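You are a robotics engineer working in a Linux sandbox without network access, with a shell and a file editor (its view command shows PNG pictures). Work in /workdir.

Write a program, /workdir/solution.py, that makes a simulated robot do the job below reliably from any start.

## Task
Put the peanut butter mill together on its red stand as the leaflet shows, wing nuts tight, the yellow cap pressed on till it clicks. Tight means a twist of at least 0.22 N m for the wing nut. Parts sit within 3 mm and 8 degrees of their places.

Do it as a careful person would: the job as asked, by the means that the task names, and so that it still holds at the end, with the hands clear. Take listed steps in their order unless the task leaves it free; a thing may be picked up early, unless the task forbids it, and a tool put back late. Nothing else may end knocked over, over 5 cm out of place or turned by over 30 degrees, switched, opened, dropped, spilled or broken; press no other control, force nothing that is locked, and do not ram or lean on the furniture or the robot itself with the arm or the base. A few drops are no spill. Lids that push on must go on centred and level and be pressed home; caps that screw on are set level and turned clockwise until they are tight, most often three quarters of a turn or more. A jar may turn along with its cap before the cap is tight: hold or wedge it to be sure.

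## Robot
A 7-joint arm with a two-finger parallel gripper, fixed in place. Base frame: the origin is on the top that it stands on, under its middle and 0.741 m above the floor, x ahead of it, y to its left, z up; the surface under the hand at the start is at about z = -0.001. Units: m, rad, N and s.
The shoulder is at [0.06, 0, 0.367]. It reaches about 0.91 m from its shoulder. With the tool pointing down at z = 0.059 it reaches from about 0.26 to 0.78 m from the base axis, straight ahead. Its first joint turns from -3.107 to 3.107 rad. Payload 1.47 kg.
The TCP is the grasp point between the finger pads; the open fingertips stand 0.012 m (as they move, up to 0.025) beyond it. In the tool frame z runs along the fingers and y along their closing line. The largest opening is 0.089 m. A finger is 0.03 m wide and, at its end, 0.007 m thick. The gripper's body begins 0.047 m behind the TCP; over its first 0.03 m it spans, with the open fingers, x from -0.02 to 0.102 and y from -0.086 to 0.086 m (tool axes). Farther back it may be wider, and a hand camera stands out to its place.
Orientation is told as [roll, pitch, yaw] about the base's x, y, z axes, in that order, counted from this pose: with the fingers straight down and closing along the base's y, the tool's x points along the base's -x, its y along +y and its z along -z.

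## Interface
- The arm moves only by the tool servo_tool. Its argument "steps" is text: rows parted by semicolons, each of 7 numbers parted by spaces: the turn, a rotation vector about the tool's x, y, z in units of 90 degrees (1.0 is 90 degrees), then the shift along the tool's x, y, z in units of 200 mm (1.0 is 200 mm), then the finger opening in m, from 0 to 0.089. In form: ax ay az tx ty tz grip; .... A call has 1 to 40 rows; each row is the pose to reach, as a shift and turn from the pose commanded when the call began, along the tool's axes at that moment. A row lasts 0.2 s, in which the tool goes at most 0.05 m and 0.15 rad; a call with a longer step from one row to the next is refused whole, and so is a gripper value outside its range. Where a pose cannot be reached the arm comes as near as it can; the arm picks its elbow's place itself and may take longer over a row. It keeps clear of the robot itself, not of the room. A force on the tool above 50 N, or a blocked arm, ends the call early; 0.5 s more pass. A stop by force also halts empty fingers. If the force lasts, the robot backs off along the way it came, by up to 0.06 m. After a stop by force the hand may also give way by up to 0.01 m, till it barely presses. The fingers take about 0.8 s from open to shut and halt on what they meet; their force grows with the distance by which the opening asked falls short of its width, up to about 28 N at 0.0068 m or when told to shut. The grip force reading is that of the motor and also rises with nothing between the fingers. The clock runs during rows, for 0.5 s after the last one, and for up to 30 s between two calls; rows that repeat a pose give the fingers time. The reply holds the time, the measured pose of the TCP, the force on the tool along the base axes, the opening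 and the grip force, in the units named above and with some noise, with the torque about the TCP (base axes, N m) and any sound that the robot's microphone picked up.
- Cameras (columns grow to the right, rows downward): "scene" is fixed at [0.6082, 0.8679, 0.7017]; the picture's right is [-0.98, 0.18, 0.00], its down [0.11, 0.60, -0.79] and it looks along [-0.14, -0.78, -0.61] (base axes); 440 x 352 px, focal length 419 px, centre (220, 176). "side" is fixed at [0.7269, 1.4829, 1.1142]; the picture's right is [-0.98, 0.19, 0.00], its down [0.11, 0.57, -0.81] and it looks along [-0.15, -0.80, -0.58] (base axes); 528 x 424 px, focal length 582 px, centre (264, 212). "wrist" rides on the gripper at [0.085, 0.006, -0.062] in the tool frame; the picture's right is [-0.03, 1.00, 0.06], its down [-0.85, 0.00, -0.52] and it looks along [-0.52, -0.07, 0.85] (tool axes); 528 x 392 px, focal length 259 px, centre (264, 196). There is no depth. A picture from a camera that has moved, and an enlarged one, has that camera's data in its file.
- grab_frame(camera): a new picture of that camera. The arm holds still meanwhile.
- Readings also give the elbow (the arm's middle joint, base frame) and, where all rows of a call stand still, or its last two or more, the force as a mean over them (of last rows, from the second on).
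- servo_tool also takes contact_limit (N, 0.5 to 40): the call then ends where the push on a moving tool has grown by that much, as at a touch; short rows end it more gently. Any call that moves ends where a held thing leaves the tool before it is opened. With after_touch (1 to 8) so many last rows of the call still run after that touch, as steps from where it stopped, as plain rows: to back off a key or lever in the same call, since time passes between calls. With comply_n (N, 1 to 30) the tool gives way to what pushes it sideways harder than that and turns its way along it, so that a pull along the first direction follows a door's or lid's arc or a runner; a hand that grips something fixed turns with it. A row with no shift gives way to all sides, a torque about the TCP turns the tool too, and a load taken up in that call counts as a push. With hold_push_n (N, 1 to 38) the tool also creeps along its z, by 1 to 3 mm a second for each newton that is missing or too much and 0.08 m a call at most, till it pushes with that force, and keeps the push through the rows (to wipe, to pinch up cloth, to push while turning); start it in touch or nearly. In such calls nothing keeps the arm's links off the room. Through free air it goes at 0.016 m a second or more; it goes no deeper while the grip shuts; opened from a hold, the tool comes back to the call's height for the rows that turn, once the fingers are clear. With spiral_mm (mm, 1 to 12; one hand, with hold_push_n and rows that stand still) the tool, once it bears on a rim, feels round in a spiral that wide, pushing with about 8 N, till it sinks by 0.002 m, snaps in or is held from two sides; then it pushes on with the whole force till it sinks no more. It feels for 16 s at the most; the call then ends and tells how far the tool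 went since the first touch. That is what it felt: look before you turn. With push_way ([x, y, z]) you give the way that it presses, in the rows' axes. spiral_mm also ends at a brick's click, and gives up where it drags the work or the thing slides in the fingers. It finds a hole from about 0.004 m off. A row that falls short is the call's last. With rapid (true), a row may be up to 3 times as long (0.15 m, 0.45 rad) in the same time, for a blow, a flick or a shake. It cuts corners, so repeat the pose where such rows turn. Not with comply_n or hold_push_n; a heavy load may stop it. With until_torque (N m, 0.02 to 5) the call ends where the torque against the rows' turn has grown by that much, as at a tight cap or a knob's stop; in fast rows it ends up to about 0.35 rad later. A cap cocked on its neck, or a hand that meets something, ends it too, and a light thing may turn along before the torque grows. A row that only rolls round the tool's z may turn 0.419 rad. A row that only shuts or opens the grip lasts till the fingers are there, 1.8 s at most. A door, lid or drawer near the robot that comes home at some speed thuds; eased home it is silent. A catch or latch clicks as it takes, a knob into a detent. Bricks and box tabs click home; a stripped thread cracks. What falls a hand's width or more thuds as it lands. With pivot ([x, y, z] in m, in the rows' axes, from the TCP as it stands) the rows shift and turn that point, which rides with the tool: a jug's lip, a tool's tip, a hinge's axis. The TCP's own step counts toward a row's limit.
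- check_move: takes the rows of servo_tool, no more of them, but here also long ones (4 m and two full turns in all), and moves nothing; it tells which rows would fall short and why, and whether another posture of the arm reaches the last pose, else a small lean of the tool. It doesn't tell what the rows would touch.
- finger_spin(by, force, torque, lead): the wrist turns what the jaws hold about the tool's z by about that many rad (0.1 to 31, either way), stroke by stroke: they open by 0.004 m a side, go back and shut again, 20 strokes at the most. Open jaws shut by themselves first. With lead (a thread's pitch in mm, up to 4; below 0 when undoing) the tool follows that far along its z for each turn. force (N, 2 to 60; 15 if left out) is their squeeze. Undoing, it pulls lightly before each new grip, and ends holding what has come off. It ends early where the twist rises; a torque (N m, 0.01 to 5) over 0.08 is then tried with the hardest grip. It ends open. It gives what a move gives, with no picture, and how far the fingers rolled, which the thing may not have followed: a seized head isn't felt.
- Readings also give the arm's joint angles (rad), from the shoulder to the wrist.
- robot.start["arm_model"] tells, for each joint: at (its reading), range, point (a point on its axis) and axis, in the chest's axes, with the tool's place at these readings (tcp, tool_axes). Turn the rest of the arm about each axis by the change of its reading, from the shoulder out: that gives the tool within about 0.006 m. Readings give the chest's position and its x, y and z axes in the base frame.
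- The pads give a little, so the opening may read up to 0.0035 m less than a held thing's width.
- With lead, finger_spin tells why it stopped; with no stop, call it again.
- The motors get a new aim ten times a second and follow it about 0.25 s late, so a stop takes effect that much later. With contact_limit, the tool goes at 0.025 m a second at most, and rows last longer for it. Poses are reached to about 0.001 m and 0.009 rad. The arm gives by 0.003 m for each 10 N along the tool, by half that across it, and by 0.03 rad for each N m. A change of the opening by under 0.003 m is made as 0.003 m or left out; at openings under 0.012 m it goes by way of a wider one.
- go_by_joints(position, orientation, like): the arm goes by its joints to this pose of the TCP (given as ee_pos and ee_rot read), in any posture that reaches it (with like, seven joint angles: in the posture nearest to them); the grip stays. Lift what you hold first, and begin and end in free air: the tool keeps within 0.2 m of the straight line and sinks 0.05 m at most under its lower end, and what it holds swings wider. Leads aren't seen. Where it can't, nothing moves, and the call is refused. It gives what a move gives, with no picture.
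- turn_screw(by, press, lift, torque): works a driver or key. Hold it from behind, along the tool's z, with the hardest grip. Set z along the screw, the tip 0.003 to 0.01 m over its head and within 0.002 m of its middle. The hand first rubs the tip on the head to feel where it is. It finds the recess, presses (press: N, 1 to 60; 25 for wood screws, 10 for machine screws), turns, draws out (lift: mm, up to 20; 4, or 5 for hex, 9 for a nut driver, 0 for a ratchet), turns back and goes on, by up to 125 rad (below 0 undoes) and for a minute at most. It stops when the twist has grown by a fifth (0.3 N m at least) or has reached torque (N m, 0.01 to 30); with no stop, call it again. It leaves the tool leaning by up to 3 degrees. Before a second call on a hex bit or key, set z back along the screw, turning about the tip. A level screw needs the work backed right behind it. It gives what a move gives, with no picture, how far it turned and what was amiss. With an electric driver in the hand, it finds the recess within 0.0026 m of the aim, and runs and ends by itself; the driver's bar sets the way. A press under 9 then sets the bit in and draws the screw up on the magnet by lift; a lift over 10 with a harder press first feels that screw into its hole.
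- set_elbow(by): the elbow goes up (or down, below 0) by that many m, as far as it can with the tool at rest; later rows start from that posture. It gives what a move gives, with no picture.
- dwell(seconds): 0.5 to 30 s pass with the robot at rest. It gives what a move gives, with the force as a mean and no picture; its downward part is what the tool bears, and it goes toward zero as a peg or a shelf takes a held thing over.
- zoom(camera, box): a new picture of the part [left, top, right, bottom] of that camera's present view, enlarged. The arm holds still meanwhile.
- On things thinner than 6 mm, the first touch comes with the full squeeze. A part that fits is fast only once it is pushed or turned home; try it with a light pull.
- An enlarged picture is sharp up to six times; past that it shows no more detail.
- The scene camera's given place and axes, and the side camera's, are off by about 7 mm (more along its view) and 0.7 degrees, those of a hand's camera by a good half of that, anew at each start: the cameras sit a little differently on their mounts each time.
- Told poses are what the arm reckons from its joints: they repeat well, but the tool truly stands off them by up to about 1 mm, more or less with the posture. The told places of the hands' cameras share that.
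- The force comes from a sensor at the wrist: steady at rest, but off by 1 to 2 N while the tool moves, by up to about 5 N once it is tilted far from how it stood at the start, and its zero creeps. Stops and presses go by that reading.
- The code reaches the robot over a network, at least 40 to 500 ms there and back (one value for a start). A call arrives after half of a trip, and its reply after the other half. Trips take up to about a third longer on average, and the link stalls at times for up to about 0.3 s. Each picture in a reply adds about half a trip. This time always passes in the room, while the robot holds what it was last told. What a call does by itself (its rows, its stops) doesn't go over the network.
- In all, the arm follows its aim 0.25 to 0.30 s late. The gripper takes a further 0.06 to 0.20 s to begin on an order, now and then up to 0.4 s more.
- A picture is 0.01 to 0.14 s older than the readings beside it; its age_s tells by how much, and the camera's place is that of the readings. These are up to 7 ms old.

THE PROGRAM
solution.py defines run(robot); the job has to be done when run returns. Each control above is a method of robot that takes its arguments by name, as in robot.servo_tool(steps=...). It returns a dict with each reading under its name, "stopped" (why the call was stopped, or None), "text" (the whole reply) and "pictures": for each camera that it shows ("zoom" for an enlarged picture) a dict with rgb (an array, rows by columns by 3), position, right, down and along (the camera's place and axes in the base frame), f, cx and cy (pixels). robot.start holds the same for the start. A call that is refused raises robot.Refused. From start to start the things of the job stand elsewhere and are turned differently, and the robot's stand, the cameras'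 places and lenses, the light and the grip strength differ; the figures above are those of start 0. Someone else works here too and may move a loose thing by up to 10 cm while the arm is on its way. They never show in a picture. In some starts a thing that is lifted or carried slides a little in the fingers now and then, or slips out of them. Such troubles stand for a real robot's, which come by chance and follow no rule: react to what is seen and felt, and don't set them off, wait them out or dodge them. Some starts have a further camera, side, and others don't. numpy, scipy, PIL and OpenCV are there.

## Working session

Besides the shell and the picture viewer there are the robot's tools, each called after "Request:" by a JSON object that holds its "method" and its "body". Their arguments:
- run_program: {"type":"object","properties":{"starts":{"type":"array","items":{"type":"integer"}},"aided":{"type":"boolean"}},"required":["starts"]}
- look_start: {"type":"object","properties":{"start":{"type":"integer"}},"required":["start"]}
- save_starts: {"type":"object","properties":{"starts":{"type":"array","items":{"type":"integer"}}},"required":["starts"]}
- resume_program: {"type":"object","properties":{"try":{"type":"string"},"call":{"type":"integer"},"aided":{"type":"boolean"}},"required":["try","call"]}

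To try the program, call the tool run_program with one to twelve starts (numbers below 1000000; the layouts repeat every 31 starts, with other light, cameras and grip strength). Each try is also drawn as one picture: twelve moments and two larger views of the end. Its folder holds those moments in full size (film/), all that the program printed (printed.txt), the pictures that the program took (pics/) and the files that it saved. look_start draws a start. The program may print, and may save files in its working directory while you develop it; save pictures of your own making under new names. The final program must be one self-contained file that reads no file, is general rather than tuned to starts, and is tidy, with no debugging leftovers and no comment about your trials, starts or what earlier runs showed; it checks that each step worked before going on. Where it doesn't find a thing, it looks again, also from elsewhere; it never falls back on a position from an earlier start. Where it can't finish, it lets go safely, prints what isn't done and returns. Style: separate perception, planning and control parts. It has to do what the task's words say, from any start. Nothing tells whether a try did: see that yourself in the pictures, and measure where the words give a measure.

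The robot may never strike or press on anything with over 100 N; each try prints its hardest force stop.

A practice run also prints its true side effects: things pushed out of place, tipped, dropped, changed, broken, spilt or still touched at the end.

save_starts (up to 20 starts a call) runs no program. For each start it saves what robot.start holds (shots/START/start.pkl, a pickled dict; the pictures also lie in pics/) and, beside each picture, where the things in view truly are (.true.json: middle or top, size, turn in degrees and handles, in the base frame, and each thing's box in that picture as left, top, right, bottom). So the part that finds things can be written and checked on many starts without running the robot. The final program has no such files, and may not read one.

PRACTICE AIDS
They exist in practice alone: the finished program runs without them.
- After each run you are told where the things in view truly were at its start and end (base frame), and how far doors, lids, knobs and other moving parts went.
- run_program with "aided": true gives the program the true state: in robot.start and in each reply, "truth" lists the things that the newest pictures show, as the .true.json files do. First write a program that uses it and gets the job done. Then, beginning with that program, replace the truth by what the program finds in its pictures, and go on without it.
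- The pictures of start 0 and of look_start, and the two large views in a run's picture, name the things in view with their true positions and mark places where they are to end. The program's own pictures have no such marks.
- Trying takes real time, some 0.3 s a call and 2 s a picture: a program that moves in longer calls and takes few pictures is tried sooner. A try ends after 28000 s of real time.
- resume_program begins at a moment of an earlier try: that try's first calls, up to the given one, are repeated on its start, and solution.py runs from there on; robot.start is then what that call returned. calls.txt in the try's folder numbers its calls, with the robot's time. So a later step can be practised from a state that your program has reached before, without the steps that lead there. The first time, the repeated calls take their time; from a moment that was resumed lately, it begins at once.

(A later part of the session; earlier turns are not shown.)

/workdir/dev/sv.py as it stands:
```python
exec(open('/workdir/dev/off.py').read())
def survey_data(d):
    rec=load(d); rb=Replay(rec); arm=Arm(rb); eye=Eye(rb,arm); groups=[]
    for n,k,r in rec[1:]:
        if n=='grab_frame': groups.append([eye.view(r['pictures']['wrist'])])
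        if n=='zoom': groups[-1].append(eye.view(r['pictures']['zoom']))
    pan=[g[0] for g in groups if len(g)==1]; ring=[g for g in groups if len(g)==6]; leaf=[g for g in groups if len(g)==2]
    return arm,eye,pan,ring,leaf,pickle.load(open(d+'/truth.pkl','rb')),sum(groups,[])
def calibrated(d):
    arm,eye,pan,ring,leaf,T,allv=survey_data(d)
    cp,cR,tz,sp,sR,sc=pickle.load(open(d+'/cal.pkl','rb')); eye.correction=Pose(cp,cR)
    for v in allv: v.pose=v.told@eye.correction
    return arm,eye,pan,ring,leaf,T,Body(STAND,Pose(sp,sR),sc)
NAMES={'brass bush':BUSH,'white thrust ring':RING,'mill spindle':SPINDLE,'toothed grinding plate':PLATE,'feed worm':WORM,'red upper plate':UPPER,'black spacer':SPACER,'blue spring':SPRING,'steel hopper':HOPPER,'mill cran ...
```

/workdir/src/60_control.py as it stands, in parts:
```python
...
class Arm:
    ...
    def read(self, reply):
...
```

```bash
cd /workdir && cat src/62_eye.py src/64_scout.py src/66_fitter.py; cat dev/build.sh dev/ck.py dev/res.sh dev/o.sh
```

```text
class Eye:
    """The wrist camera."""

    def __init__(self, robot, arm):
        self.robot, self.arm = robot, arm
        self.lens = View(robot.start["pictures"]["wrist"])
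        self.told_mount = arm.tool.inverse() @ self.lens.told
        self.correction = Pose()

    @property
    def mount(self):
        return self.told_mount @ self.correction

    def enlarge(self, corner, size):
        box = [int(round(n)) for n in (*corner, *(corner + size))]
        return self.robot.zoom(camera="wrist", box=box)["pictures"]["zoom"]

    def view(self, picture):
        view = View(picture, self.correction)
        view.hand = Body(finger_shape(round(self.arm.width / MM)), view.told @ self.told_mount.inverse())
        return view

    def wide(self):
        return self.view(self.robot.grab_frame(camera="wrist")["pictures"]["wrist"])

    def quarters(self):
        size = 0.55 * self.lens.size
        return [self.view(self.enlarge((self.lens.size - size) * corner, size))
                for corner in itertools.product((0, 1), repeat=2)]

    def close_up(self, points, margin):
        """An enlarged picture that holds these points, with a margin (a length) round them."""
        local = (self.arm.tool @ self.mount).local(np.atleast_2d(points))
        scale = self.lens.f / np.maximum(local[:, 2:], 0.02)
        low, high = ((local[:, :2] - margin) * scale).min(0), ((local[:, :2] + margin) * scale).max(0)
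        finest = max(1 / 6, 0.16 * MM * scale.mean())
        size = self.lens.size * np.clip(((high - low) / self.lens.size).max(), finest, 1)
        corner = np.clip(self.lens.centre + (low + high - size) / 2, 0, self.lens.size - size)
        return self.view(self.enlarge(corner, size))


class Scout:
    """Takes the camera round the table."""

    def __init__(self, arm, eye):
        self.arm, self.eye = arm, eye

    def sweep(self, angles):
        """The angles in the order that spares the wrist a long turn."""
        return angles[::-1] if self.arm.joints[6] < 0 else angles

    def pan(self, height):
        """Wide pictures all round the hand's place."""
        place, views = np.r_[self.arm.tool.p[:2], height], []
        for angle in self.sweep((-2.36, -0.79, 0.79, 2.36)):
            pose = Pose(place, leaning(self.arm.model.bearing(place) + angle))
            joints = self.arm.model.solve(pose)
            if joints is not None and self.arm.swing_to(pose, joints):
                views.append(self.eye.wide())
        return views

    def circle(self, middle, radius, height, angles, room):
        """Stops with the camera looking down from each of some places round the middle."""
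        mount, bearing = self.eye.mount, self.arm.model.bearing(middle)
        down = np.arctan2(-mount.R[0, 2], mount.R[2, 2])
        self.arm.grip(FULL_OPENING)
        for angle in self.sweep(angles):
            place = middle + radius * towards(bearing + angle) + height * Z
            for share, lean in ((0.6, down), (0.3, down), (0.6, 0.25), (0.3, 0.25), (0.3, 0.8)):
                axes = leaning(bearing + share * angle, lean)
                pose = Pose(place - axes @ mount.p, axes)
                if room.for_hand(pose, FULL_OPENING) > 0.025 and self.arm.travel(pose, room):
                    yield
                    break

    def fit_stand(self, stand, wides, close_ups, others, table_z=None):
        """Corrects the camera's mount in all these views, and the stand with it."""
        self.eye.correction, table_z = calibrate(wides, stand.pose.p, table_z)
        for view in (*close_ups, *others):
            view.pose = view.told @ self.eye.correction
        stand = stand.at(Pose(np.r_[stand.pose.p[:2], table_z], stand.pose.R))
        guesses = [replace(stand, scale=scale) for scale in np.arange(0.88, 1.07, 0.02)]
        stand = scan(guesses, close_ups, 0.015, 2 * MM)[0][1]
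        return refine(stand, close_ups, reach=3 * MM, x=0.01, y=0.01, yaw=0.1, scale=0.05)

    def touch_bowl(self, stand, room):
        """The height of the bowl's floor, by touch."""
        arm, opening = self.arm, 0.03
        floor = stand.point(0, 0, BOWL_FLOOR) + fingertip(opening) * Z
        bearing = arm.model.bearing(floor)
        pose = Pose(floor, leaning(bearing + wrap(stand.pose.yaw + np.pi / 2 - bearing, np.pi)))
        arm.grip(opening)
        if not (arm.travel(pose.shifted(0.11 * Z), room) and arm.move(pose.shifted(0.015 * Z))):
            raise Setback("the stand is out of reach")
        if arm.feel(pose.shifted(-0.015 * Z), 2.5):
            raise Setback("the stand's bowl is not where it was seen")
        height = arm.tool.p[2] - fingertip(arm.width)
        arm.move(pose.shifted(0.11 * Z))
        return height

    def survey(self):
        """Finds the stand, the leaflet and the parts, and corrects the camera's mount."""
        pan, stand = [], None
        for height in (0.42, 0.52, 0.33):
            if not stand:
                pan += self.pan(height)
                stand = find_stand(pan, self.arm.tool.p)
        if not stand:
            raise Setback("the red stand is not to be seen")
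        behind = stand.pose @ Pose(0.3 * Y)
        room = Room([stand, Body(LEAFLET, behind), Body(WALL, behind), Body(ROBOT_BASE, Pose())],
                    stand.pose.p[2], self.eye.mount)
        wides, quarters, close_ups = [], [], []
        for _ in self.circle(stand.pose.p, 0.2, 0.56, (-2.6, -1.57, -0.52, 0.52, 1.57, 2.6), room):
            wides.append(self.eye.wide())
            quarters += self.eye.quarters()
            close_ups.append(self.eye.close_up(stand.skin[::20], 0.008))
        if len(wides) < 2:
            raise Setback("the camera cannot be taken round the stand")
        stand = self.fit_stand(stand, pan + wides, close_ups, quarters)
        table_z = self.touch_bowl(stand, room) - BOWL_FLOOR * stand.scale * MM
        stand = self.fit_stand(stand, pan + wides, close_ups, quarters, table_z)
        scene = Scene(stand, find_leaflet(pan + wides, stand) or Body(LEAFLET, behind), wides)
        scene.identify(wides, quarters, stand.pose.p, 0.55, fallen=False)
        return scene


class Fitter:
    """Takes parts from the table and puts them on the mill."""

    def __init__(self, arm, eye, scene):
        self.arm, self.eye, self.scene = arm, eye, scene
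        self.planner = Planner(arm.model, scene, eye.mount)
        self.held = None

    def go(self, pose, *carried):
        distance, angle = self.arm.aim.apart(pose)
        if distance < 0.012 and angle < 0.06:
            arrived = self.arm.move(pose)
        else:
            arrived = self.arm.travel(pose, self.planner.room(*carried), self.held)
        if not arrived:
            raise Setback("the arm did not get through")

    def approach(self, part, make_plan):
        """Goes over the part and looks at it closely; gives the transfer that suits it."""
        for _ in range(4):
            plan = make_plan()
            if not plan:
                raise Setback(f"no way to take the {part.kind.name}")
            self.arm.grip(max(plan.source.opening, 0.0))
            self.go(plan.source.path[-1])
            before = part.body.pose
            if not self.scene.refit(part, self.eye.close_up(part.body.skin, 0.012)):
                raise Setback(f"the {part.kind.name} is not where it was")
            shift, angle = before.apart(part.body.pose)
            if shift < 4 * MM and angle < 0.05:
                change = part.body.pose @ before.inverse()
                plan.source.path = [change @ pose for pose in plan.source.path]
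                return plan
        raise Setback(f"the {part.kind.name} does not keep still")

    def take(self, part, plan):
        arm, (grasp, risen, clear) = self.arm, plan.source.path
        near = risen.blend(clear, 0.25)
        if not (arm.move(near) and arm.follow([risen, grasp, grasp], contact_limit=5)):
            arm.move(clear)
            raise Setback(f"the fingers met something over the {part.kind.name}")
        arm.grip(plan.width - 8 * MM)
        if abs(arm.width - plan.width) > 4 * MM:
            arm.grip(plan.source.opening)
            arm.follow([risen, near, clear])
            raise Setback(f"the {part.kind.name} is not between the fingers")
        self.held = part.body.at(arm.tool.inverse() @ part.body.pose)
        arm.move(risen, 0.015)
        arm.move(clear)

    def in_hand(self, part):
        """Looks at the held part; gives the view."""
        arm = self.arm
        body = self.held.at(arm.tool @ self.held.pose)
        view = self.eye.close_up(body.skin, 0.01)
        body = locate_held(part.kind, body, view, self.scene.bodies(part))
        if not body:
            raise Setback(f"the {part.kind.name} is no longer in the hand")
        self.held = body.at(arm.tool.inverse() @ body.pose)
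        return view

    def tool_for(self, pose):
        """The pose to command so that the held part's foot is at the pose's place."""
        return self.arm.aim.shifted(pose.p - Pose(self.arm.aim.p, self.arm.tool.R).apply(self.held.pose.p))


#!/bin/bash
# build.sh            -> final solution.py ;  build.sh dev/x.py -> src + harness + x
cd /workdir
if [ $# = 0 ]; then cat src/*.py > solution.py; else cat src/*.py > solution.py; printf '\nfinal_run = globals().get("run")\n' >> solution.py; cat dev/harness.py "$@" >> solution.py; fi
python3 -m py_compile solution.py && wc -l solution.py
import base64, zlib
def dumps(scene, arm, eye, **extra):
    B = lambda b: b and (b.pose.p, b.pose.R, b.scale)
    return dict(stand=B(scene.stand), leaflet=B(scene.fixed[1]), corners=scene.corners, parts=[(B(p.body), p.fitted) for p in scene.parts],
                corr=(eye.correction.p, eye.correction.R), mount=(eye.told_mount.p, eye.told_mount.R), lens=(eye.lens.f, eye.lens.centre, eye.lens.size),
                aim=(arm.aim.p, arm.aim.R), opening=arm.opening, model={k: (v.p, v.R) if isinstance(v, Pose) else v for k, v in vars(arm.model).items()}, **extra)
def checkpoint(robot, name, scene, arm, eye, **extra):
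    robot.dwell(seconds=0.5)
    pickle.dump(dumps(scene, arm, eye, call=robot.n, **extra), open(f'ck_{name}.pkl', 'wb')); P('CK', name, robot.n)
def restore_scene(c):
    B = lambda s, b: b and Body(s, Pose(b[0], b[1]), b[2])
    global find_table_edge
    keep = find_table_edge; find_table_edge = lambda *a: c['corners']
    scene = Scene(B(STAND, c['stand']), B(LEAFLET, c['leaflet']), None); find_table_edge = keep
    for p, (b, f) in zip(scene.parts, c['parts']): p.body, p.fitted = B(p.kind.shape, b), f
    model = ArmModel.__new__(ArmModel); vars(model).update(c['model']); model.tool = Pose(*model.tool)
    return scene, model, Pose(*c['mount']) @ Pose(*c['corr'])
def restore(robot, c):
    scene, model, _ = restore_scene(c)
    arm = Arm.__new__(Arm); arm.robot, arm.model, arm.opening, arm.aim = robot, model, c['opening'], Pose(*c['aim']); arm.read(robot.start)
    eye = Eye.__new__(Eye); eye.robot, eye.arm, eye.told_mount, eye.correction = robot, arm, Pose(*c['mount']), Pose(*c['corr'])
    eye.lens = View.__new__(View); eye.lens.f, eye.lens.centre, eye.lens.size = c['lens']
    robot.n = c['call']
    return scene, arm, eye
NAMES = {'brass bush':BUSH,'white thrust ring':RING,'mill spindle':SPINDLE,'toothed grinding plate':PLATE,'feed worm':WORM,'red upper plate':UPPER,'black spacer':SPACER,'blue spring':SPRING,'steel hopper':HOPPER,'mill crank':CRANK,'wing nut':NUT,'yellow end cap':CAP,'spindle block':BLOCK}
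def true_of(robot, kind, near):
    tt = [t for t in robot.truth or () if NAMES.get(t['name']) is kind]
    if not tt: return None
    t = min(tt, key=lambda t: norm(t['centre'] - near))
    return f"d{mm(t['centre'] - near)} yaw {t['yaw']} tilt {t['tilt']}"
def draw(bodies,v,zoom=2,crop=True,others=(),size=500,pad=10):
    im=cv2.resize(v.rgb[...,::-1],None,fx=zoom,fy=zoom,interpolation=cv2.INTER_CUBIC); allp=[]
    for b in bodies:
        l=outline(b,v,[o for o in [*bodies,*others] if o is not b]); Q=(l.pixels+.5)*zoom-.5; allp.append((v.project(b.skin)+.5)*zoom)
        for p in Q: cv2.circle(im,tuple(int(x) for x in np.round(p*16)),12,(0,255,0),-1,cv2.LINE_AA,4)
    if crop:
        Q=np.vstack(allp); c=(Q.min(0)+Q.max(0))/2; h=min(2000,(Q.max(0)-Q.min(0)).max()/2+pad)
        im=cv2.resize(cv2.getRectSubPix(im,(int(2*h),int(2*h)),tuple(map(float,np.clip(c,0,np.array(im.shape[1::-1])-1)))),(size,size))
    return im

def shot(robot, name, bodies, view, others=()):
    cv2.imwrite(f'o_{robot.n:04d}_{name.replace(" ", "_")}.jpg', draw(bodies, view, 1, False, others))
def pdiff(a, b, axes=np.eye(3)): return f'{mm((b.p - a.p) @ axes)} {np.round(np.degrees(turn_vector(b.R @ a.R.T) @ axes), 1)}'
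#!/bin/bash
# res.sh runs/NNN_x/ck_name.pkl dev/x.py : build with an embedded checkpoint CK
cd /workdir
python3 -c "
import base64,pickle,sys
b=open('$1','rb').read(); print('CK = pickle.loads(base64.b64decode(%r))'%base64.b64encode(b)); print('call',pickle.loads(b)['call'],file=sys.stderr)" > /tmp/ck_embed.py
shift; dev/build.sh dev/ck.py /tmp/ck_embed.py "$@"
#!/bin/bash
# o.sh run [width]: compact log
grep -v '\] zoom\|\] grab' /workdir/runs/$1*/out.txt | sed 's/the force on the tool changed by as much as was asked.*/TOUCH/; s/np.float64(\([-0-9]*\.[0-9]\{1,2\}\)[0-9]*)/\1/g; s/  */ /g; s/\[ /[/g' | cut -c1-${2:-220}
```

```bash
cd /workdir; cat dev/harness.py
```

```text
# ---------------------------------------------------------------- dev harness
import pickle, time, traceback, sys, os
np.set_printoptions(precision=2, suppress=True, linewidth=220)
OUT = None
def P(*a):
    print(*a, file=OUT, flush=True)
def mm(v): return np.round(np.asarray(v) * 1000, 1)
class Recorder:
    def __init__(s, robot):
        global OUT
        OUT = open('out.txt', 'w')
        s.robot = robot; s.start = robot.start; s.Refused = robot.Refused; s.n = 0
        s.file = open('rec.pkl', 'wb'); s.keep('start', {}, robot.start); s.truth = robot.start.get('truth'); s.t0 = time.time(); s.time = 0
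    def keep(s, name, kw, r):
        if isinstance(r, dict):
            r = dict(r); r['pictures'] = {k: {**p, 'rgb': cv2.imencode('.png', p['rgb'])[1]} for k, p in (r.get('pictures') or {}).items()}
        pickle.dump((name, kw, r), s.file); s.file.flush()
    def __getattr__(s, name):
        def call(**kw):
            s.n += 1
            try: r = getattr(s.robot, name)(**kw)
            except s.Refused as e:
                s.n -= 1; P(f'  REFUSED', name, str(e)[:200]); raise
            s.keep(name, kw, r); s.last = r
            if r.get('truth') is not None: s.truth = r['truth']
            opts = {k: v for k, v in kw.items() if k not in ('steps', 'position', 'orientation', 'like', 'box', 'camera')}
            if 'ee_pos' in r and name not in ('zoom', 'grab_frame'):
                s.time = r['time_s']
                extra = [l for l in r['text'].splitlines() if l.strip() and not l.startswith(('time_s', 'ee_', 'ft_', 'moment', 'grip_w', 'grasp_f', 'joint a', 'elbow', 'chest', 'mean force', 'truth', 'joints allow', 'stops so far'))]
                P(f'  [{s.n}] {name[:5]} t{r["time_s"]:.0f}', opts or '', mm(r['ee_pos']), 'F', np.round(r['ft_force'], 1), 'M', np.round(r['moment'], 2), 'w', mm(r['grip_width']), r['grasp_force'], ' | '.join(extra)[:420])
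            else: P(f'  [{s.n}] {name}', r['text'][:200].replace('\n', ' ') if name == 'check_move' else '')
            return r
        return call
def run(robot):
    r = Recorder(robot)
    try: main(r)
    except Exception: P(traceback.format_exc()); print(traceback.format_exc()[-600:])
    print('calls', r.n, 'real', round(time.time() - r.t0), 'cpu', round(time.process_time()), 'sim', r.time)
```

```bash
cd /workdir && cat dev/e8.py dev/e10.py dev/e11.py dev/e12.py dev/t15.py; ls runs
```

```text
def main(robot):
    scene, arm, eye = restore(robot, CK); F = Fitter(arm, eye, scene); pl = F.planner
    for k, step in list(enumerate(STEPS))[CK.get('k', 0):10]:
        part = [p for p in scene.of_kind(step.kind) if not p.fitted][0]; P('=====', step.kind.name)
        b0 = part.body
        plan = F.approach(part, lambda: pl.to_seat(part, step)); P('refit', pdiff(b0.pose, part.body.pose), true_of(robot, step.kind, part.body.middle))
        F.take(part, plan); P('width', mm(plan.width), 'grasp err', pdiff(plan.source.path[0], F.held.pose and part.body.pose @ F.held.pose.inverse()))
        end, hover, clear = plan.target.path
        F.go(clear, part); arm.move(hover.shifted(.01 * Z), rest=2); ax = level_axes(arm.tool)
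        h0 = F.held; v = F.in_hand(part); body = F.held.at(arm.tool @ F.held.pose)
        P('inhand', pdiff(arm.tool @ h0.pose, body.pose, ax), support(body, [v]), true_of(robot, step.kind, body.middle)); shot(robot, 'held', [body], v)
        sp = scene.of_kind(SPINDLE)[0]
        host = sp.body if step.entry == SPINDLE_TOP else scene.stand
        mouth = scene.stand.point(step.x, 0, step.entry); v = eye.close_up(mouth, .03)
        oth = [b for b in scene.bodies(part) if b is not host] + [body]
        fit = refine(host, [v], oth, 1.5 * MM, x=2 * MM, y=2 * MM); P('host', pdiff(host.pose, fit.pose, ax), support(fit, [v], oth)); shot(robot, 'host', [fit], v, oth)
        seat = plan.goal.pose.shifted((fit.pose.p - scene.stand.pose.p) * [1, 1, 0])
        t = F.tool_for(seat); rise = (step.entry - step.seat) * MM * scene.scale
        arm.move(t.shifted((rise + .004) * Z), rest=2); P('off', mm(((arm.tool @ F.held.pose).p - seat.p) @ ax))
        arm.feel(t.shifted(-.004 * Z), 6); gap = (arm.tool @ F.held.pose).p - seat.p; P('gap', mm(gap @ ax), 'rise', mm(rise))
        if gap[2] > .003: checkpoint(robot, f'stuck', scene, arm, eye, k=k, held=(F.held.pose.p, F.held.pose.R), seat=(seat.p, seat.R)); eye.wide(); eye.close_up(mouth, .03); return
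        arm.grip(plan.target.opening); F.held = None; part.body, part.fitted = plan.goal, True
        arm.move(hover); arm.move(clear)
        v = eye.close_up(part.body.skin, .01); oth = scene.bodies(part)
        fit = refine(part.body, [v], oth, x=2 * MM, y=2 * MM, yaw=.1); P('after', pdiff(part.body.pose, fit.pose, ax), support(fit, [v], oth), true_of(robot, step.kind, part.body.middle)); shot(robot, 'after', [fit], v, oth)
        checkpoint(robot, f'{k + 1}', scene, arm, eye, k=k + 1)
def main(robot):
    scene, arm, eye = restore(robot, CK); F = Fitter(arm, eye, scene); pl = F.planner
    part = scene.of_kind(SPRING)[0]; held = Pose(*CK['held']); seat = Pose(*CK['seat'])
    arm.follow([arm.aim] * 2, hold_push_n=5, spiral_mm=5); P(true_of(robot, SPRING, seat.p))
    arm.feel(arm.aim.shifted(-.035 * Z), 6); P(true_of(robot, SPRING, seat.p))
    arm.grip(.022); arm.move(arm.aim.shifted(.1 * Z)); part.body, part.fitted = pl.seat(STEPS[8]), True
    def fit(part, step, stop=False):
        plan = F.approach(part, lambda: pl.to_seat(part, step)); P('refit', true_of(robot, step.kind, part.body.middle))
        F.take(part, plan)
        end, hover, clear = plan.target.path
        F.go(clear, part); arm.move(hover.shifted(.01 * Z), rest=2); ax = level_axes(arm.tool)
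        h0 = F.held; v = F.in_hand(part); body = F.held.at(arm.tool @ F.held.pose)
        P('inhand', pdiff(arm.tool @ h0.pose, body.pose, ax), support(body, [v]), true_of(robot, step.kind, body.middle))
        host = scene.stand; oth = [b for b in scene.bodies(part) if b is not host] + [body]
        f = refine(host, [v], oth, 1.5 * MM, x=2 * MM, y=2 * MM); P('host', pdiff(host.pose, f.pose, ax), support(f, [v], oth)); shot(robot, 'held', [f, body], v, oth[:-1])
        seat = plan.goal.pose.shifted((f.pose.p - scene.stand.pose.p) * [1, 1, 0])
        t = F.tool_for(seat); rise = (step.entry - step.seat) * MM * scene.scale
        arm.move(t.shifted((rise + .004) * Z), rest=2)
        arm.feel(t.shifted(-.008 * Z), 4); P('gap', mm(((arm.tool @ F.held.pose).p - seat.p) @ ax), true_of(robot, step.kind, seat.p))
        if stop: return
        arm.grip(plan.target.opening); F.held = None; part.body, part.fitted = plan.goal, True
        arm.move(clear)
    fit(scene.of_kind(SPRING)[1], STEPS[9]); checkpoint(robot, '10', scene, arm, eye, k=10)
    part = scene.of_kind(NUT)[0]
    while not pl.to_seat(part, STEPS[10]):
        P('=== stage')
        plan = F.approach(part, lambda: pl.to_table(part)); P('refit', true_of(robot, NUT, part.body.middle), np.degrees(part.body.pose.yaw))
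        F.take(part, plan); end, hover, clear = plan.target.path
        F.go(clear, part); arm.move(hover.shifted(.01 * Z), rest=2); ax = level_axes(arm.tool)
        h0 = F.held; v = F.in_hand(part); body = F.held.at(arm.tool @ F.held.pose); shot(robot, 'held', [body], v)
        P('inhand', pdiff(arm.tool @ h0.pose, body.pose, ax), support(body, [v]), true_of(robot, NUT, body.middle))
        arm.feel(end.shifted(-.004 * Z), 2.5); P('gap', mm(arm.tool.p - end.p))
        arm.grip(plan.target.opening); F.held = None; part.body = plan.goal; arm.move(hover); arm.move(clear); P('after', true_of(robot, NUT, part.body.middle))
    fit(part, STEPS[10], True); eye.close_up(scene.stand.point(-STUD_X, 0, 140), .03)
    checkpoint(robot, 'nut', scene, arm, eye, k=10, held=(F.held.pose.p, F.held.pose.R))
def main(robot):
    arm = Arm(robot); eye = Eye(robot, arm); scene = Scout(arm, eye).survey(); F = Fitter(arm, eye, scene); pl = F.planner
    checkpoint(robot, 's', scene, arm, eye)
    for part, step in zip(scene.of_kind(NUT), STEPS[10:12]):
        if not pl.to_seat(part, step): P('no plan'); continue
        plan = F.approach(part, lambda: pl.to_seat(part, step)); P('refit', true_of(robot, step.kind, part.body.middle), [(a.path[0].R[2, 0].round(2), a.cost) for a in (plan.source, plan.target)])
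        F.take(part, plan)
        end, hover, clear = plan.target.path
        F.go(clear, part); arm.move(hover.shifted(.005 * Z), rest=2); ax = level_axes(arm.tool)
        h0 = F.held; v = F.in_hand(part); body = F.held.at(arm.tool @ F.held.pose)
        P('inhand', pdiff(arm.tool @ h0.pose, body.pose, ax), support(body, [v]), true_of(robot, step.kind, body.middle))
        host = scene.stand; oth = [b for b in scene.bodies(part) if b is not host] + [body]
        f = refine(host, [v], oth, 1.5 * MM, x=.5 * MM, y=.5 * MM); P('host', pdiff(host.pose, f.pose, ax), support(f, [v], oth)); shot(robot, 'held', [f, body], v, oth[:-1])
        seat = plan.goal.pose.shifted((f.pose.p - scene.stand.pose.p) * [1, 1, 0]); top = scene.stand.point(step.x, 0, 136 + 10.8)
        t = F.tool_for(seat); rise = (step.entry - step.seat) * MM * scene.scale
        arm.move(t.shifted((rise + .004) * Z), rest=2)
        arm.feel(t.shifted(-.008 * Z), 2); P('gap', mm(((arm.tool @ F.held.pose).p - seat.p) @ ax), true_of(robot, step.kind, top))
        arm.grip(plan.target.opening); F.held = None; part.body, part.fitted = plan.goal, True; P('open', true_of(robot, step.kind, top))
        arm.move(clear); v = eye.close_up(top, .03); shot(robot, 'after', [part.body], v); P('after', true_of(robot, step.kind, top))
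        checkpoint(robot, f'n{int(step.x > 0)}', scene, arm, eye)
def main(robot):
    scene, arm, eye = restore(robot, CK); F = Fitter(arm, eye, scene); pl = F.planner
    for k, part in enumerate(scene.of_kind(NUT)):
        t = min([t for t in robot.start['truth'] if t['name'] == 'wing nut'], key=lambda t: norm(t['centre'] - part.body.middle)); P('=== nut', t['centre'], t['yaw'])
        part.body = part.body.at(Pose(scene.stand.point((2 * k - 1) * STUD_X, 0, 131.2), part.body.pose.R)); ref = part.body.middle
        def grasp():
            b = arm.model.bearing(ref); yaw = b + 1.2 + wrap(part.body.pose.yaw - b - 1.2, np.pi)
            return Pose(part.body.point(0, 0, 13) + fingertip(.004) * Z, leaning(yaw))
        arm.grip(.014); F.go(grasp().shifted(.05 * Z))
        v = eye.close_up(part.body.skin, .01); part.body = refine(part.body, [v], [scene.stand], x=.001, y=.001, yaw=.2); shot(robot, 'nut', [part.body], v)
        g = grasp(); arm.move(g.shifted(.012 * Z)); arm.feel(g, 4); arm.grip(0); P(true_of(robot, NUT, ref))
        if k == 0:
            for lead in (1.25, 2.5):
                arm.read(robot.finger_spin(by=6.3, lead=lead, torque=0.3)); P(true_of(robot, NUT, ref), arm.joints); eye.close_up(ref, .03)
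            arm.aim = arm.tool; arm.opening = arm.width
        else:
            for stroke in range(9):
                a = arm.aim; y0 = arm.tool.yaw
                done = not arm.follow([a.turned(-Z * np.pi * (i + 1) / 12) for i in range(12)], until_torque=.1); P(true_of(robot, NUT, ref), np.degrees(wrap(arm.tool.yaw - y0)))
                if done: break
                arm.grip(.014); b = arm.aim.shifted(.013 * Z)
                arm.follow([b] + [b.turned(Z * np.pi * (i + 1) / 8) for i in range(8)] + [b.turned(Z * np.pi)])
                arm.feel(arm.aim.shifted(-.02 * Z), 3); arm.move(arm.aim.shifted(.002 * Z)); arm.grip(0)
            for i in range(6):
                if not done or abs(arm.torque[2]) > .3: break
                arm.follow([arm.aim.turned(-Z * .04)] * 3); P(true_of(robot, NUT, ref))
            arm.grip(.014)
        arm.move(arm.aim.shifted(.06 * Z)); eye.close_up(ref, .03); P(true_of(robot, NUT, ref))
# offline planner test over all layouts, from truth
exec(open('dev/sv.py').read())
def scene_of(d):
    arm,eye,pan,ring,leaf,T,s=calibrated(d); lp,lR,ls,E=pickle.load(open(d+'/leaf.pkl','rb'))
    sc=Scene(s,Body(LEAFLET,Pose(lp,lR),ls),[g[0] for g in ring])
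    for p,q in zip(sc.parts,pickle.load(open(d+'/parts.pkl','rb'))): p.body=Body(p.kind.shape,Pose(*q),sc.scale)
    return arm,eye,sc
def desc(pl,t):
    f=lambda a:'l%.2f y%d c%.1f'%(np.arctan2(a.path[0].R[2,0],-a.path[0].R[2,2]),np.degrees(wrap(heading(a.path[0].R[:,0])-pl.model.bearing(a.path[0].p))),a.cost)
    return f'[{f(t.source)} > {f(t.target)} ={t.cost:.1f}]'
if __name__=='__main__':
  for d in sys.argv[1:]:
    arm,eye,sc=scene_of(d); pl=Planner(arm.model,sc,eye.mount); out=[]; q=arm.model.home; T0=time.time()
    for st in STEPS:
        part=[p for p in sc.of_kind(st.kind) if not p.fitted][0]; o=''; t0=time.time()
        for k in range(4):
            t=pl.to_seat(part,st); fin=bool(t)
            t=t or pl.to_table(part)
            if not t: o+=' NONE'; break
            o+=desc(pl,t)
            q1=arm.model.solve(t.source.path[-1]); r1=plan_route(arm.model,pl.room(),q,q1,t.source.opening)
            q=arm.model.solve(t.target.path[-1]); r2=plan_route(arm.model,pl.room(part),q1,q,t.width,part.body.at(t.source.path[0].inverse()@part.body.pose))
            if not(r1 and r2): o+=' NOROUTE%d%d'%(bool(r1),bool(r2))
            part.body=t.goal
            if fin: break
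        else: o+=' LOOP'
        part.body=pl.seat(st); part.fitted=True
        if os.environ.get('V') or 'NO' in o or 'LOOP' in o or k>(st.kind is NUT)*2 or t.cost>2.5: out.append(f'  {st.kind.name} {o} {time.time()-t0:.0f}s')
    print(d,round(time.time()-T0),'s\n'+'\n'.join(out))
003_start5
004_start31
005_start9
006_start9
007_start9
008_start9
009_start0
009_start11
009_start22
009_start25
010_start0
010_start11
010_start12
010_start19
010_start22
010_start23
010_start25
010_start28
010_start3
010_start4
010_start7
010_start9
011_start13
011_start19
012_start19
013_start19
014_start19
015_start19
016_start13
016_start19
017_start13
```

View /workdir/start0/pics/000_side.png

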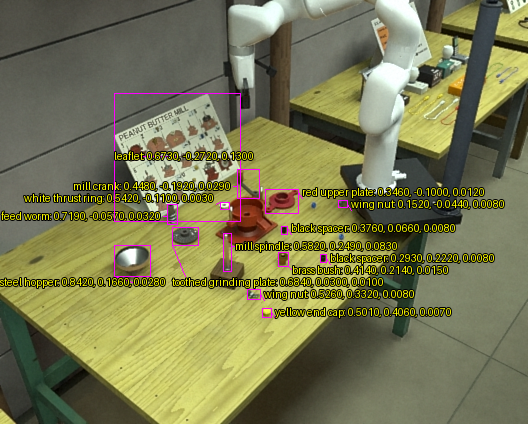

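```bash
cd /workdir && ls v | head -80; ls -t v | head -20; cat dev/sv.py dev/rv.py dev/slips.py; ls runs/003_start5 runs/004_start31
```

```text
a.png
b.png
c.png
a.png
c.png
b.png
exec(open('/workdir/dev/off.py').read())
def survey_data(d):
    rec=load(d); rb=Replay(rec); arm=Arm(rb); eye=Eye(rb,arm); groups=[]
    for n,k,r in rec[1:]:
        if n=='grab_frame': groups.append([eye.view(r['pictures']['wrist'])])
        if n=='zoom': groups[-1].append(eye.view(r['pictures']['zoom']))
    pan=[g[0] for g in groups if len(g)==1]; ring=[g for g in groups if len(g)==6]; leaf=[g for g in groups if len(g)==2]
    return arm,eye,pan,ring,leaf,pickle.load(open(d+'/truth.pkl','rb')),sum(groups,[])
def calibrated(d):
    arm,eye,pan,ring,leaf,T,allv=survey_data(d)
    cp,cR,tz,sp,sR,sc=pickle.load(open(d+'/cal.pkl','rb')); eye.correction=Pose(cp,cR)
    for v in allv: v.pose=v.told@eye.correction
    return arm,eye,pan,ring,leaf,T,Body(STAND,Pose(sp,sR),sc)
NAMES={'brass bush':BUSH,'white thrust ring':RING,'mill spindle':SPINDLE,'toothed grinding plate':PLATE,'feed worm':WORM,'red upper plate':UPPER,'black spacer':SPACER,'blue spring':SPRING,'steel hopper':HOPPER,'mill crank':CRANK,'wing nut':NUT,'yellow end cap':CAP,'spindle block':BLOCK}
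exec(open('/workdir/dev/off.py').read()); exec(open('/workdir/dev/ck.py').read())
class Run:
    """views of a run by call number"""
    def __init__(s,d):
        s.d=d=rundir(d); s.rec=load(d); cks=sorted(glob.glob(d+'/ck_*.pkl'),key=os.path.getmtime); s.ck=pickle.load(open(cks[-1],'rb'))
        import re
        s.first=int(re.search(r'\[(\d+)\]',open(d+'/out.txt').read()).group(1)); s.scene,s.model,s.mount=restore_scene(s.ck)
    def reply(s,n): return s.rec[n-s.first+1][2]
    def state(s,n):
        while not (isinstance(s.reply(n),dict) and 'ee_pos' in s.reply(n)): n-=1
        return s.reply(n)
    def view(s,n):
        r=s.reply(n); v=View(list(r['pictures'].values())[-1],Pose(*s.ck['corr']))
        v.hand=Body(finger_shape(round(s.state(n)['grip_width']/MM)),v.told@Pose(*s.ck['mount']).inverse()); return v
    def true(s,n,kind,near=None):
        near=s.view(n).hand.pose.p if near is None else near
        t=min([t for t in s.reply(n)['truth'] if NAMES.get(t['name']) is kind],key=lambda t:norm(t['centre']-near)); return t
def shrink(v,k):
    w=View.__new__(View); vars(w).update(vars(v)); w.rgb=cv2.resize(v.rgb,None,fx=k,fy=k,interpolation=cv2.INTER_AREA); w.f=v.f*k; w.centre=(v.centre+.5)*k-.5; w.size=np.array(w.rgb.shape[1::-1]); w._smooth,w._grain={},{}; return w
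# list in-hand slides and moves of loose things from the truth in rec.pkl
import pickle,sys,glob,re,numpy as np
from scipy.spatial.transform import Rotation
np.set_printoptions(precision=1,suppress=True)
for d in sorted(sum((glob.glob('/workdir/runs/'+a+'*') for a in sys.argv[1:]),[])):
    n=int(re.search(r'\[(\d+)\]',open(d+'/out.txt').read()).group(1))-2; ref=None; picks=0; f=open(d+'/rec.pkl','rb')
    while True:
        try: name,kw,r=pickle.load(f)
        except EOFError: break
        n+=1
        if not isinstance(r,dict) or 'ee_pos' not in r or not r.get('truth'): continue
        p=np.array(r['ee_pos']); R=Rotation.from_euler('xyz',r['ee_rot']).as_matrix()@np.diag([-1,1,-1])
        if r['stopped'] and 'as much as was asked' not in r['stopped']: print(d[14:],n,'t%d'%r['time_s'],'STOP',r['stopped'][:90])
        if r['grasp_force']<8: ref=None; continue
        t=min(r['truth'],key=lambda t:np.linalg.norm(t['centre']-p)-(ref is not None and t['name']==ref[0])*.03); o=(t['centre']-p)@R*1000
        if ref is None: ref=(t['name'],o,t['tilt'],R,r['time_s']); picks+=1
        elif t['name']==ref[0] and (np.linalg.norm(o-ref[1])>1.7 or (abs(t['tilt']-ref[2])>1 and abs(R[2]-ref[3][2]).max()<.02)):
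            print(d[14:],n,name[:5],'t%d'%r['time_s'],'+%d'%(r['time_s']-ref[4]),t['name'],o-ref[1],'tilt',ref[2],t['tilt'],'touch'*bool(r['stopped'])); ref=(t['name'],o,t['tilt'],R,ref[4])
    print(d[14:],'picks',picks)
runs/003_start5:
calls.txt
film
film.png
pics
printed.txt
solution.py

runs/004_start31:
calls.txt
film
film.png
log.pkl
pics
printed.txt
solution.py
```

```bash
cd /workdir && dev/o.sh 017 200 | tail -70; cat runs/017_start13/printed.txt | head -30; ls runs/017_start13
```

```text
 [111] servo t240 [600.8 275.7 174.1] F [-0.2 -0.1 0.6] M [0.01 -0.01 0.02] w 12.8 0.1 
 [112] servo t242 {'contact_limit': 4} [600.3 275.6 161.7] F [-0.3 0.1 0.4] M [-0.02 -0.02 0.02] w 12.8 0.0 
 [113] servo t244 [600.3 275.6 161.7] F [-0.1 0.2 0.5] M [-0.03 -0.01 0.02] w 3.5 25.7 
d[0.3 -0.4 -0.1] yaw -176.0 tilt 0
 [114] servo t249 {'until_torque': 0.1} [600.8 275.6 160.9] F [0.3 0.2 0. ] M [0.02 -0.15 -0.01] w 3.5 26.0 
d[0.3 -0.4 -1.1] yaw 4.0 tilt 0 179.86206921086918
 [115] servo t251 [601. 275.9 161.7] F [-0.4 0. -0.2] M [0. -0.04 0.01] w 13.9 0.1 
 [116] servo t254 [600.2 275.4 175. ] F [-0.6 0. 0.1] M [-0.02 -0.07 0.01] w 13.9 0.1 
 [117] servo t256 {'contact_limit': 3} [600.5 275.7 158.9] F [-0.1 0.4 0.8] M [-0.03 -0.02 0.01] w 13.9 0.1 stopped in row 5: TOUCH
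 [118] servo t257 [600.3 275.7 160.9] F [-0.4 0.1 0.1] M [-0.02 -0.04 0. ] w 13.9 0.1 
 [119] servo t259 [600.4 275.8 160.8] F [-0.4 -0.1 -0.1] M [0.01 -0.06 -0.01] w 3.5 25.5 
 [120] servo t265 {'until_torque': 0.1} [600.9 275.6 160.2] F [1. 0.7 -2.5] M [-0.02 -0.07 0.01] w 3.5 26.1 
d[0.3 -0.4 -2.1] yaw -176.0 tilt 0 -179.62226877351307
 [121] servo t267 [600.5 275.4 160.9] F [-0.4 0.1 -0.1] M [-0.01 -0.05 0.01] w 13.9 0.1 
 [122] servo t270 [600.5 275. 174. ] F [-0.6 -0.1 0.1] M [0.01 -0.07 0. ] w 13.9 0.1 
 [123] servo t272 {'contact_limit': 3} [600.8 275.8 158.1] F [-0.2 -0.1 0.4] M [0.04 -0.05 0. ] w 13.9 0.2 stopped in row 5: TOUCH
 [124] servo t273 [600.4 275.7 160.2] F [-0.4 0.1 -0.2] M [-0.01 -0.04 0. ] w 13.9 0.1 
 [125] servo t275 [600.3 275.8 160.1] F [-0.3 0.5 -0.1] M [-0.01 -0.04 -0.01] w 3.5 25.6 
 [126] servo t281 {'until_torque': 0.1} [600.5 275.5 159.5] F [0.7 0.4 0. ] M [0.02 -0.06 0. ] w 3.5 26.2 
d[0.3 -0.4 -2.1] yaw 4.0 tilt 0 -179.9087476710785
 [127] servo t283 [600.4 275.7 159.9] F [-0.3 0.1 -0.2] M [-0.02 -0.02 0.01] w 13.9 0.0 
 [128] servo t286 [599.9 274.9 173.1] F [-0.2 0.2 0.1] M [-0.03 -0.02 0. ] w 13.9 0.0 
 [129] servo t288 {'contact_limit': 3} [600.6 275.5 157.9] F [-0.4 0.7 0.6] M [-0.05 -0.01 0.01] w 13.9 0.0 stopped in row 5: TOUCH
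 [130] servo t289 [600.7 275.6 159.5] F [-0.3 0.1 0.1] M [-0.02 -0.03 0. ] w 13.9 0.1 
 [131] servo t291 [600.7 275.8 159.3] F [-0.2 0.6 0.2] M [-0.04 -0.04 -0.01] w 4.1 25.9 
 [132] servo t296 {'until_torque': 0.1} [600.4 275.4 159. ] F [1.1 1.1 -2.5] M [-0.06 -0.06 0.01] w 4.1 26.0 
d[0.3 -0.4 -3.1] yaw -176.0 tilt 0 -179.79415611205232
 [133] servo t298 [600.2 275.6 159.6] F [-0.1 0.5 -0.3] M [-0.07 0. 0.01] w 13.9 0.0 
 [134] servo t301 [600.7 275.4 172.8] F [-0.3 0.1 0.3] M [0. -0.03 0.01] w 13.9 0.0 
 [135] servo t303 {'contact_limit': 3} [600.8 275.6 157. ] F [-0.4 0.9 0.3] M [-0.08 -0.04 0. ] w 13.9 0.1 stopped in row 5: TOUCH
 [136] servo t304 [600.9 275.4 159.4] F [-0.4 0.1 -0.3] M [-0.01 -0.05 0. ] w 13.9 0.0 
 [137] servo t306 [600.9 275.8 159.2] F [0.1 1.3 -0.3] M [-0.02 -0.01 0. ] w 3.5 26.1 
 [138] servo t311 {'until_torque': 0.1} [600.2 275.5 158.4] F [1.1 1.2 -0.1] M [-0.06 -0.04 0. ] w 4.1 25.6 
d[0.3 -0.4 -3.1] yaw 4.0 tilt 0 -179.96604345059157
 [139] servo t314 [600.7 275.4 158.8] F [-0.4 0.8 -0.3] M [-0.12 -0.05 0. ] w 13.9 0.1 
 [140] servo t317 [600.2 275.3 172.2] F [-0.1 0.3 -0.3] M [-0.05 0. 0. ] w 13.9 0.1 
 [141] servo t319 {'contact_limit': 3} [600.8 275.3 156.6] F [-0.2 0.2 0.7] M [-0.06 0.02 0. ] w 13.9 0.7 stopped in row 5: TOUCH
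 [142] servo t320 [600.7 275.9 158.6] F [0. 0.8 -0.3] M [-0.11 0.01 0. ] w 13.9 0.1 
 [143] servo t322 [600.7 275.8 158.3] F [-0.2 0.7 -0.3] M [-0.11 -0.01 -0.03] w 4.1 25.6 
 [144] servo t327 {'until_torque': 0.1} [600.2 275.6 157.8] F [1.1 0.8 -2.3] M [0. -0.09 -0.02] w 3.5 26.3 
d[0.3 -0.4 -4.1] yaw -176.0 tilt 0 -179.79415611205232
 [145] servo t330 [600.3 275.6 158.7] F [-0.2 0.5 -0.3] M [-0.07 -0.01 0. ] w 13.9 0.1 
 [146] servo t333 [600. 275.2 171.2] F [-0.4 -0.2 -0.1] M [0.03 -0.04 0. ] w 13.9 0.1 
 [147] servo t335 {'contact_limit': 3} [600.7 275.6 155.8] F [-0.4 0.5 0.8] M [-0.07 -0.04 0. ] w 13.9 0.0 stopped in row 5: TOUCH
 [148] servo t336 [600.7 275.7 158. ] F [-0.3 0.4 0.3] M [-0.05 -0.03 0. ] w 13.9 0.1 
 [149] servo t338 [600.8 275.7 157.8] F [-0.2 0.4 0.2] M [-0.05 -0.02 -0.02] w 3.5 25.7 
 [150] servo t343 {'until_torque': 0.1} [600.3 275.8 157. ] F [1.5 1.1 0. ] M [-0.07 -0.03 0. ] w 4.1 26.6 
d[0.3 -0.4 -5.1] yaw 4.0 tilt 0 -179.79415611205232
 [151] servo t345 [600.5 275.7 157.8] F [-0.5 0.2 -0.3] M [-0.03 -0.06 0. ] w 13.9 0.1 
 [152] servo t348 [600.2 275.6 171.2] F [-0.2 0.4 0.1] M [-0.05 -0.02 -0.01] w 13.9 0.0 
 [153] servo t350 {'contact_limit': 3} [600.5 275.8 155.5] F [0. 0.4 0.7] M [-0.04 -0.04 0. ] w 13.9 0.1 stopped in row 5: TOUCH
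 [154] servo t351 [600.5 275.7 157.3] F [-0.1 0.6 -0.1] M [-0.08 0. -0.01] w 13.9 0.0 
 [155] servo t353 [600.5 275.6 157.1] F [-0.2 0.1 -0.2] M [-0.05 0. -0.03] w 4.1 26.0 
 [156] servo t359 {'until_torque': 0.1} [600.5 275.6 156.5] F [0.2 0.7 -0.1] M [-0.11 -0.04 0.01] w 4.1 25.7 
d[0.3 -0.4 -5.1] yaw -176.0 tilt 0 -179.7368603325392
 [157] servo t361 [600.4 275.6 157.3] F [-0.4 0.5 -0.2] M [-0.06 -0.05 0. ] w 13.9 0.2 
 [158] servo t364 [600.5 275.8 170.2] F [-0.5 0.1 -0.3] M [-0.01 -0.06 0. ] w 13.9 0.0 
 [159] servo t366 {'contact_limit': 3} [600.7 275.8 154.6] F [-0.8 0.3 0.7] M [-0.02 -0.06 0. ] w 13.9 0.0 stopped in row 5: TOUCH
 [160] servo t368 [600.7 275.7 156.8] F [-0.3 0.2 -0.3] M [-0.01 -0.03 0. ] w 13.9 0.1 
 [161] servo t369 [600.8 275.8 156.7] F [-0.2 0.4 -0.3] M [-0.01 -0.03 -0.02] w 3.5 26.1 
 [162] servo t374 {'until_torque': 0.1} [600.1 275.7 156.1] F [0.9 0.8 -0.4] M [-0.03 -0.1 0. ] w 4.1 26.1 
d[0.3 -0.4 -6.1] yaw 4.0 tilt 0 179.80477343135613
 [163] servo t377 [600.3 275.7 156.9] F [-0.3 0.3 0.1] M [-0.02 -0.02 0. ] w 13.9 0.1 
 [164] servo t380 [600.6 275.2 170. ] F [-0.3 0.7 -0.1] M [-0.09 -0.03 0. ] w 13.9 0.1 
 [165] servo t382 {'contact_limit': 3} [600.8 275.7 154.1] F [-0.6 0.3 0.4] M [-0.04 -0.04 0. ] w 13.9 0.2 stopped in row 5: TOUCH
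 [166] servo t383 [600.8 275.6 156.2] F [-0.3 0.2 -0.3] M [-0.02 -0.03 0. ] w 13.9 0.0 
 [167] servo t385 [600.8 275.6 156. ] F [-0.4 0.3 -0.5] M [-0.03 -0.05 0.01] w 3.5 25.8 
 [168] servo t386 [600.8 275.6 156. ] F [-0.5 0.1 -0.3] M [-0.01 -0.05 0. ] w 13.9 0.0 
 [169] servo t388 [600.6 275.4 215.6] F [-0.5 0.5 -0.1] M [-0.07 -0.05 0. ] w 13.9 0.0 
d[0.3 -0.4 -6.1] yaw 4.0 tilt 0
calls 170 real 205 cpu 2 sim 387.7
calls.txt
film
film.png
o_0098_nut.jpg
o_0110_nut.jpg
out.txt
pics
printed.txt
rec.pkl
solution.py
```

```bash
cd /workdir && dev/o.sh 017 420 | head -24; ls runs/003_start5/pics | head -50; cat dev/off.py
```

```text
=== nut [0.463, 0.27, 0.135] 33.0
 [95] servo t161 [601.7 257.3 215.5] F [0. -2. -1.] M [0.13 -0.09 -0.03] w 13.9 0.0 
 [96] go_by t165 [462.7 269.9 312.1] F [-0.3 0. -0.2] M [0. -0.03 0.01] w 13.9 0.1 
 [97] go_by t166 [462.6 269.7 211.4] F [-0.3 -0.1 -0.3] M [0.01 -0.04 0.02] w 13.9 0.0 
 [99] servo t168 [463.7 269.7 173.4] F [-0.2 0.2 0.5] M [-0.03 -0.02 0.02] w 13.9 0.1 
 [100] servo t170 {'contact_limit': 4} [462.9 270.3 161.8] F [-0.3 -0.3 0.3] M [0.04 -0.03 0.01] w 13.9 0.2 
 [101] servo t172 [463. 270.5 162.1] F [-0.5 0.2 0.3] M [0.04 -0.04 0.02] w 3.5 25.5 
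d[0.2 -0.1 -0.1] yaw 33.0 tilt 0
 [102] finge t192 {'by': 6.3, 'lead': 1.25, 'torque': 0.3} [463.2 270.3 161.1] F [-0.4 0.4 -0.3] M [-0.06 -0.05 0.01] w 12.8 0.0 fingers rolled: 6.301 | strokes: 3
d[0.2 -0.1 -1.1] yaw -148.0 tilt 0 [1.03 0.34 -0.45 2.17 0.23 0.68 3. ]
 [104] finge t227 {'by': 6.3, 'lead': 2.5, 'torque': 0.3} [463.1 270.2 159.8] F [-0.4 0.2 0. ] M [-0.04 -0.04 0.01] w 12.8 0.0 fingers rolled: 6.301 | strokes: 3
d[0.2 -0.1 -1.1] yaw -149.0 tilt 0 [1.06 0.35 -0.47 2.17 0.26 0.68 3.01]
 [106] servo t229 [463.1 269.7 220. ] F [-0.4 0.3 -0.1] M [-0.04 -0.04 0.02] w 12.8 0.0 
d[0.2 -0.1 -1.1] yaw -149.0 tilt 0
=== nut [0.601, 0.275, 0.135] -176.0
 [108] servo t230 [462.9 270. 219.5] F [-0.6 0.1 0. ] M [-0.02 -0.08 0.01] w 12.8 0.0 
 [109] go_by t238 [600.8 275.7 212. ] F [-0.6 -0.2 0.2] M [0.03 -0.07 0.01] w 12.8 0.0 
 [111] servo t240 [600.8 275.7 174.1] F [-0.2 -0.1 0.6] M [0.01 -0.01 0.02] w 12.8 0.1 
 [112] servo t242 {'contact_limit': 4} [600.3 275.6 161.7] F [-0.3 0.1 0.4] M [-0.02 -0.02 0.02] w 12.8 0.0 
 [113] servo t244 [600.3 275.6 161.7] F [-0.1 0.2 0.5] M [-0.03 -0.01 0.02] w 3.5 25.7 
d[0.3 -0.4 -0.1] yaw -176.0 tilt 0
 [114] servo t249 {'until_torque': 0.1} [600.8 275.6 160.9] F [0.3 0.2 0. ] M [0.02 -0.15 -0.01] w 3.5 26.0 
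d[0.3 -0.4 -1.1] yaw 4.0 tilt 0 179.86206921086918
 [115] servo t251 [601. 275.9 161.7] F [-0.4 0. -0.2] M [0. -0.04 0.01] w 13.9 0.1 
000_scene.json
000_scene.png
000_side.json
000_side.png
000_wrist.json
000_wrist.png
001_zoom.json
001_zoom.png
002_zoom.json
002_zoom.png
003_zoom.json
003_zoom.png
004_zoom.json
004_zoom.png
006_zoom.json
006_zoom.png
007_zoom.json
007_zoom.png
008_zoom.json
008_zoom.png
009_zoom.json
009_zoom.png
import glob,pickle,sys,time,os
for _f in sorted(glob.glob('/workdir/src/*.py')): exec(compile(open(_f).read(),_f,'exec'))
sys.path.insert(0,'/workdir/dev'); from mont import mont
np.set_printoptions(precision=2,suppress=True,linewidth=220)
def mm(v): return np.round(np.asarray(v)*1000,1)
def rundir(r): return r if os.path.isdir(str(r)) else glob.glob('/workdir/runs/%03d_*'%int(r))[0]
def load(run):
    out=[]
    with open(rundir(run)+'/rec.pkl','rb') as f:
        while True:
            try: n,kw,r=pickle.load(f)
            except EOFError: break
            if isinstance(r,dict):
                for p in r['pictures'].values(): p['rgb']=cv2.imdecode(p['rgb'],1)
            out.append((n,kw,r))
    return out
class Replay:
    class Refused(Exception): pass
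    def __init__(s,rec): s.rec=rec; s.start=rec[0][2]; s.n=0
    def __getattr__(s,name):
        def call(**kw):
            s.n+=1; n,k,r=s.rec[s.n]
            assert n==name,(s.n,n,name)
            if isinstance(r,str): raise s.Refused(r)
            return r
        return call
def draw(bodies,v,zoom=2,crop=True,others=(),size=500,pad=10):
    im=cv2.resize(v.rgb[...,::-1],None,fx=zoom,fy=zoom,interpolation=cv2.INTER_CUBIC); allp=[]
    for b in bodies:
        l=outline(b,v,[o for o in [*bodies,*others] if o is not b]); Q=(l.pixels+.5)*zoom-.5; allp.append((v.project(b.skin)+.5)*zoom)
        for p in Q: cv2.circle(im,tuple(int(x) for x in np.round(p*16)),12,(0,255,0),-1,cv2.LINE_AA,4)
    if crop:
        Q=np.vstack(allp); c=(Q.min(0)+Q.max(0))/2; h=min(2000,(Q.max(0)-Q.min(0)).max()/2+pad)
        im=cv2.resize(cv2.getRectSubPix(im,(int(2*h),int(2*h)),tuple(map(float,np.clip(c,0,np.array(im.shape[1::-1])-1)))),(size,size))
    return im
```

```bash
cd /workdir && cat > /tmp/l.py <<'E'
exec(open('dev/sv.py').read())
ims=[]
for d in ['runs/010_start19','runs/010_start7']:
    arm,eye,pan,ring,leaf,T,allv=survey_data(d)
    print(len(leaf))
    for g in leaf: ims+= [g[1].rgb[...,::-1]]
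print([i.shape for i in ims])
if ims: cv2.imwrite('v/a.png',np.hstack([cv2.resize(i,(800,594)) for i in ims]))
E
python3 /tmp/l.py; cat runs/003_start5/calls.txt | cut -c1-150 | head -40
```

```text
1
1
[(392, 528, 3), (392, 528, 3)]
1 0.1 s zoom
2 0.3 s zoom
3 0.5 s zoom
4 0.7 s zoom
5 1.6 s servo_tool
6 1.8 s zoom
7 2.0 s zoom
8 2.2 s zoom
9 2.4 s zoom
```

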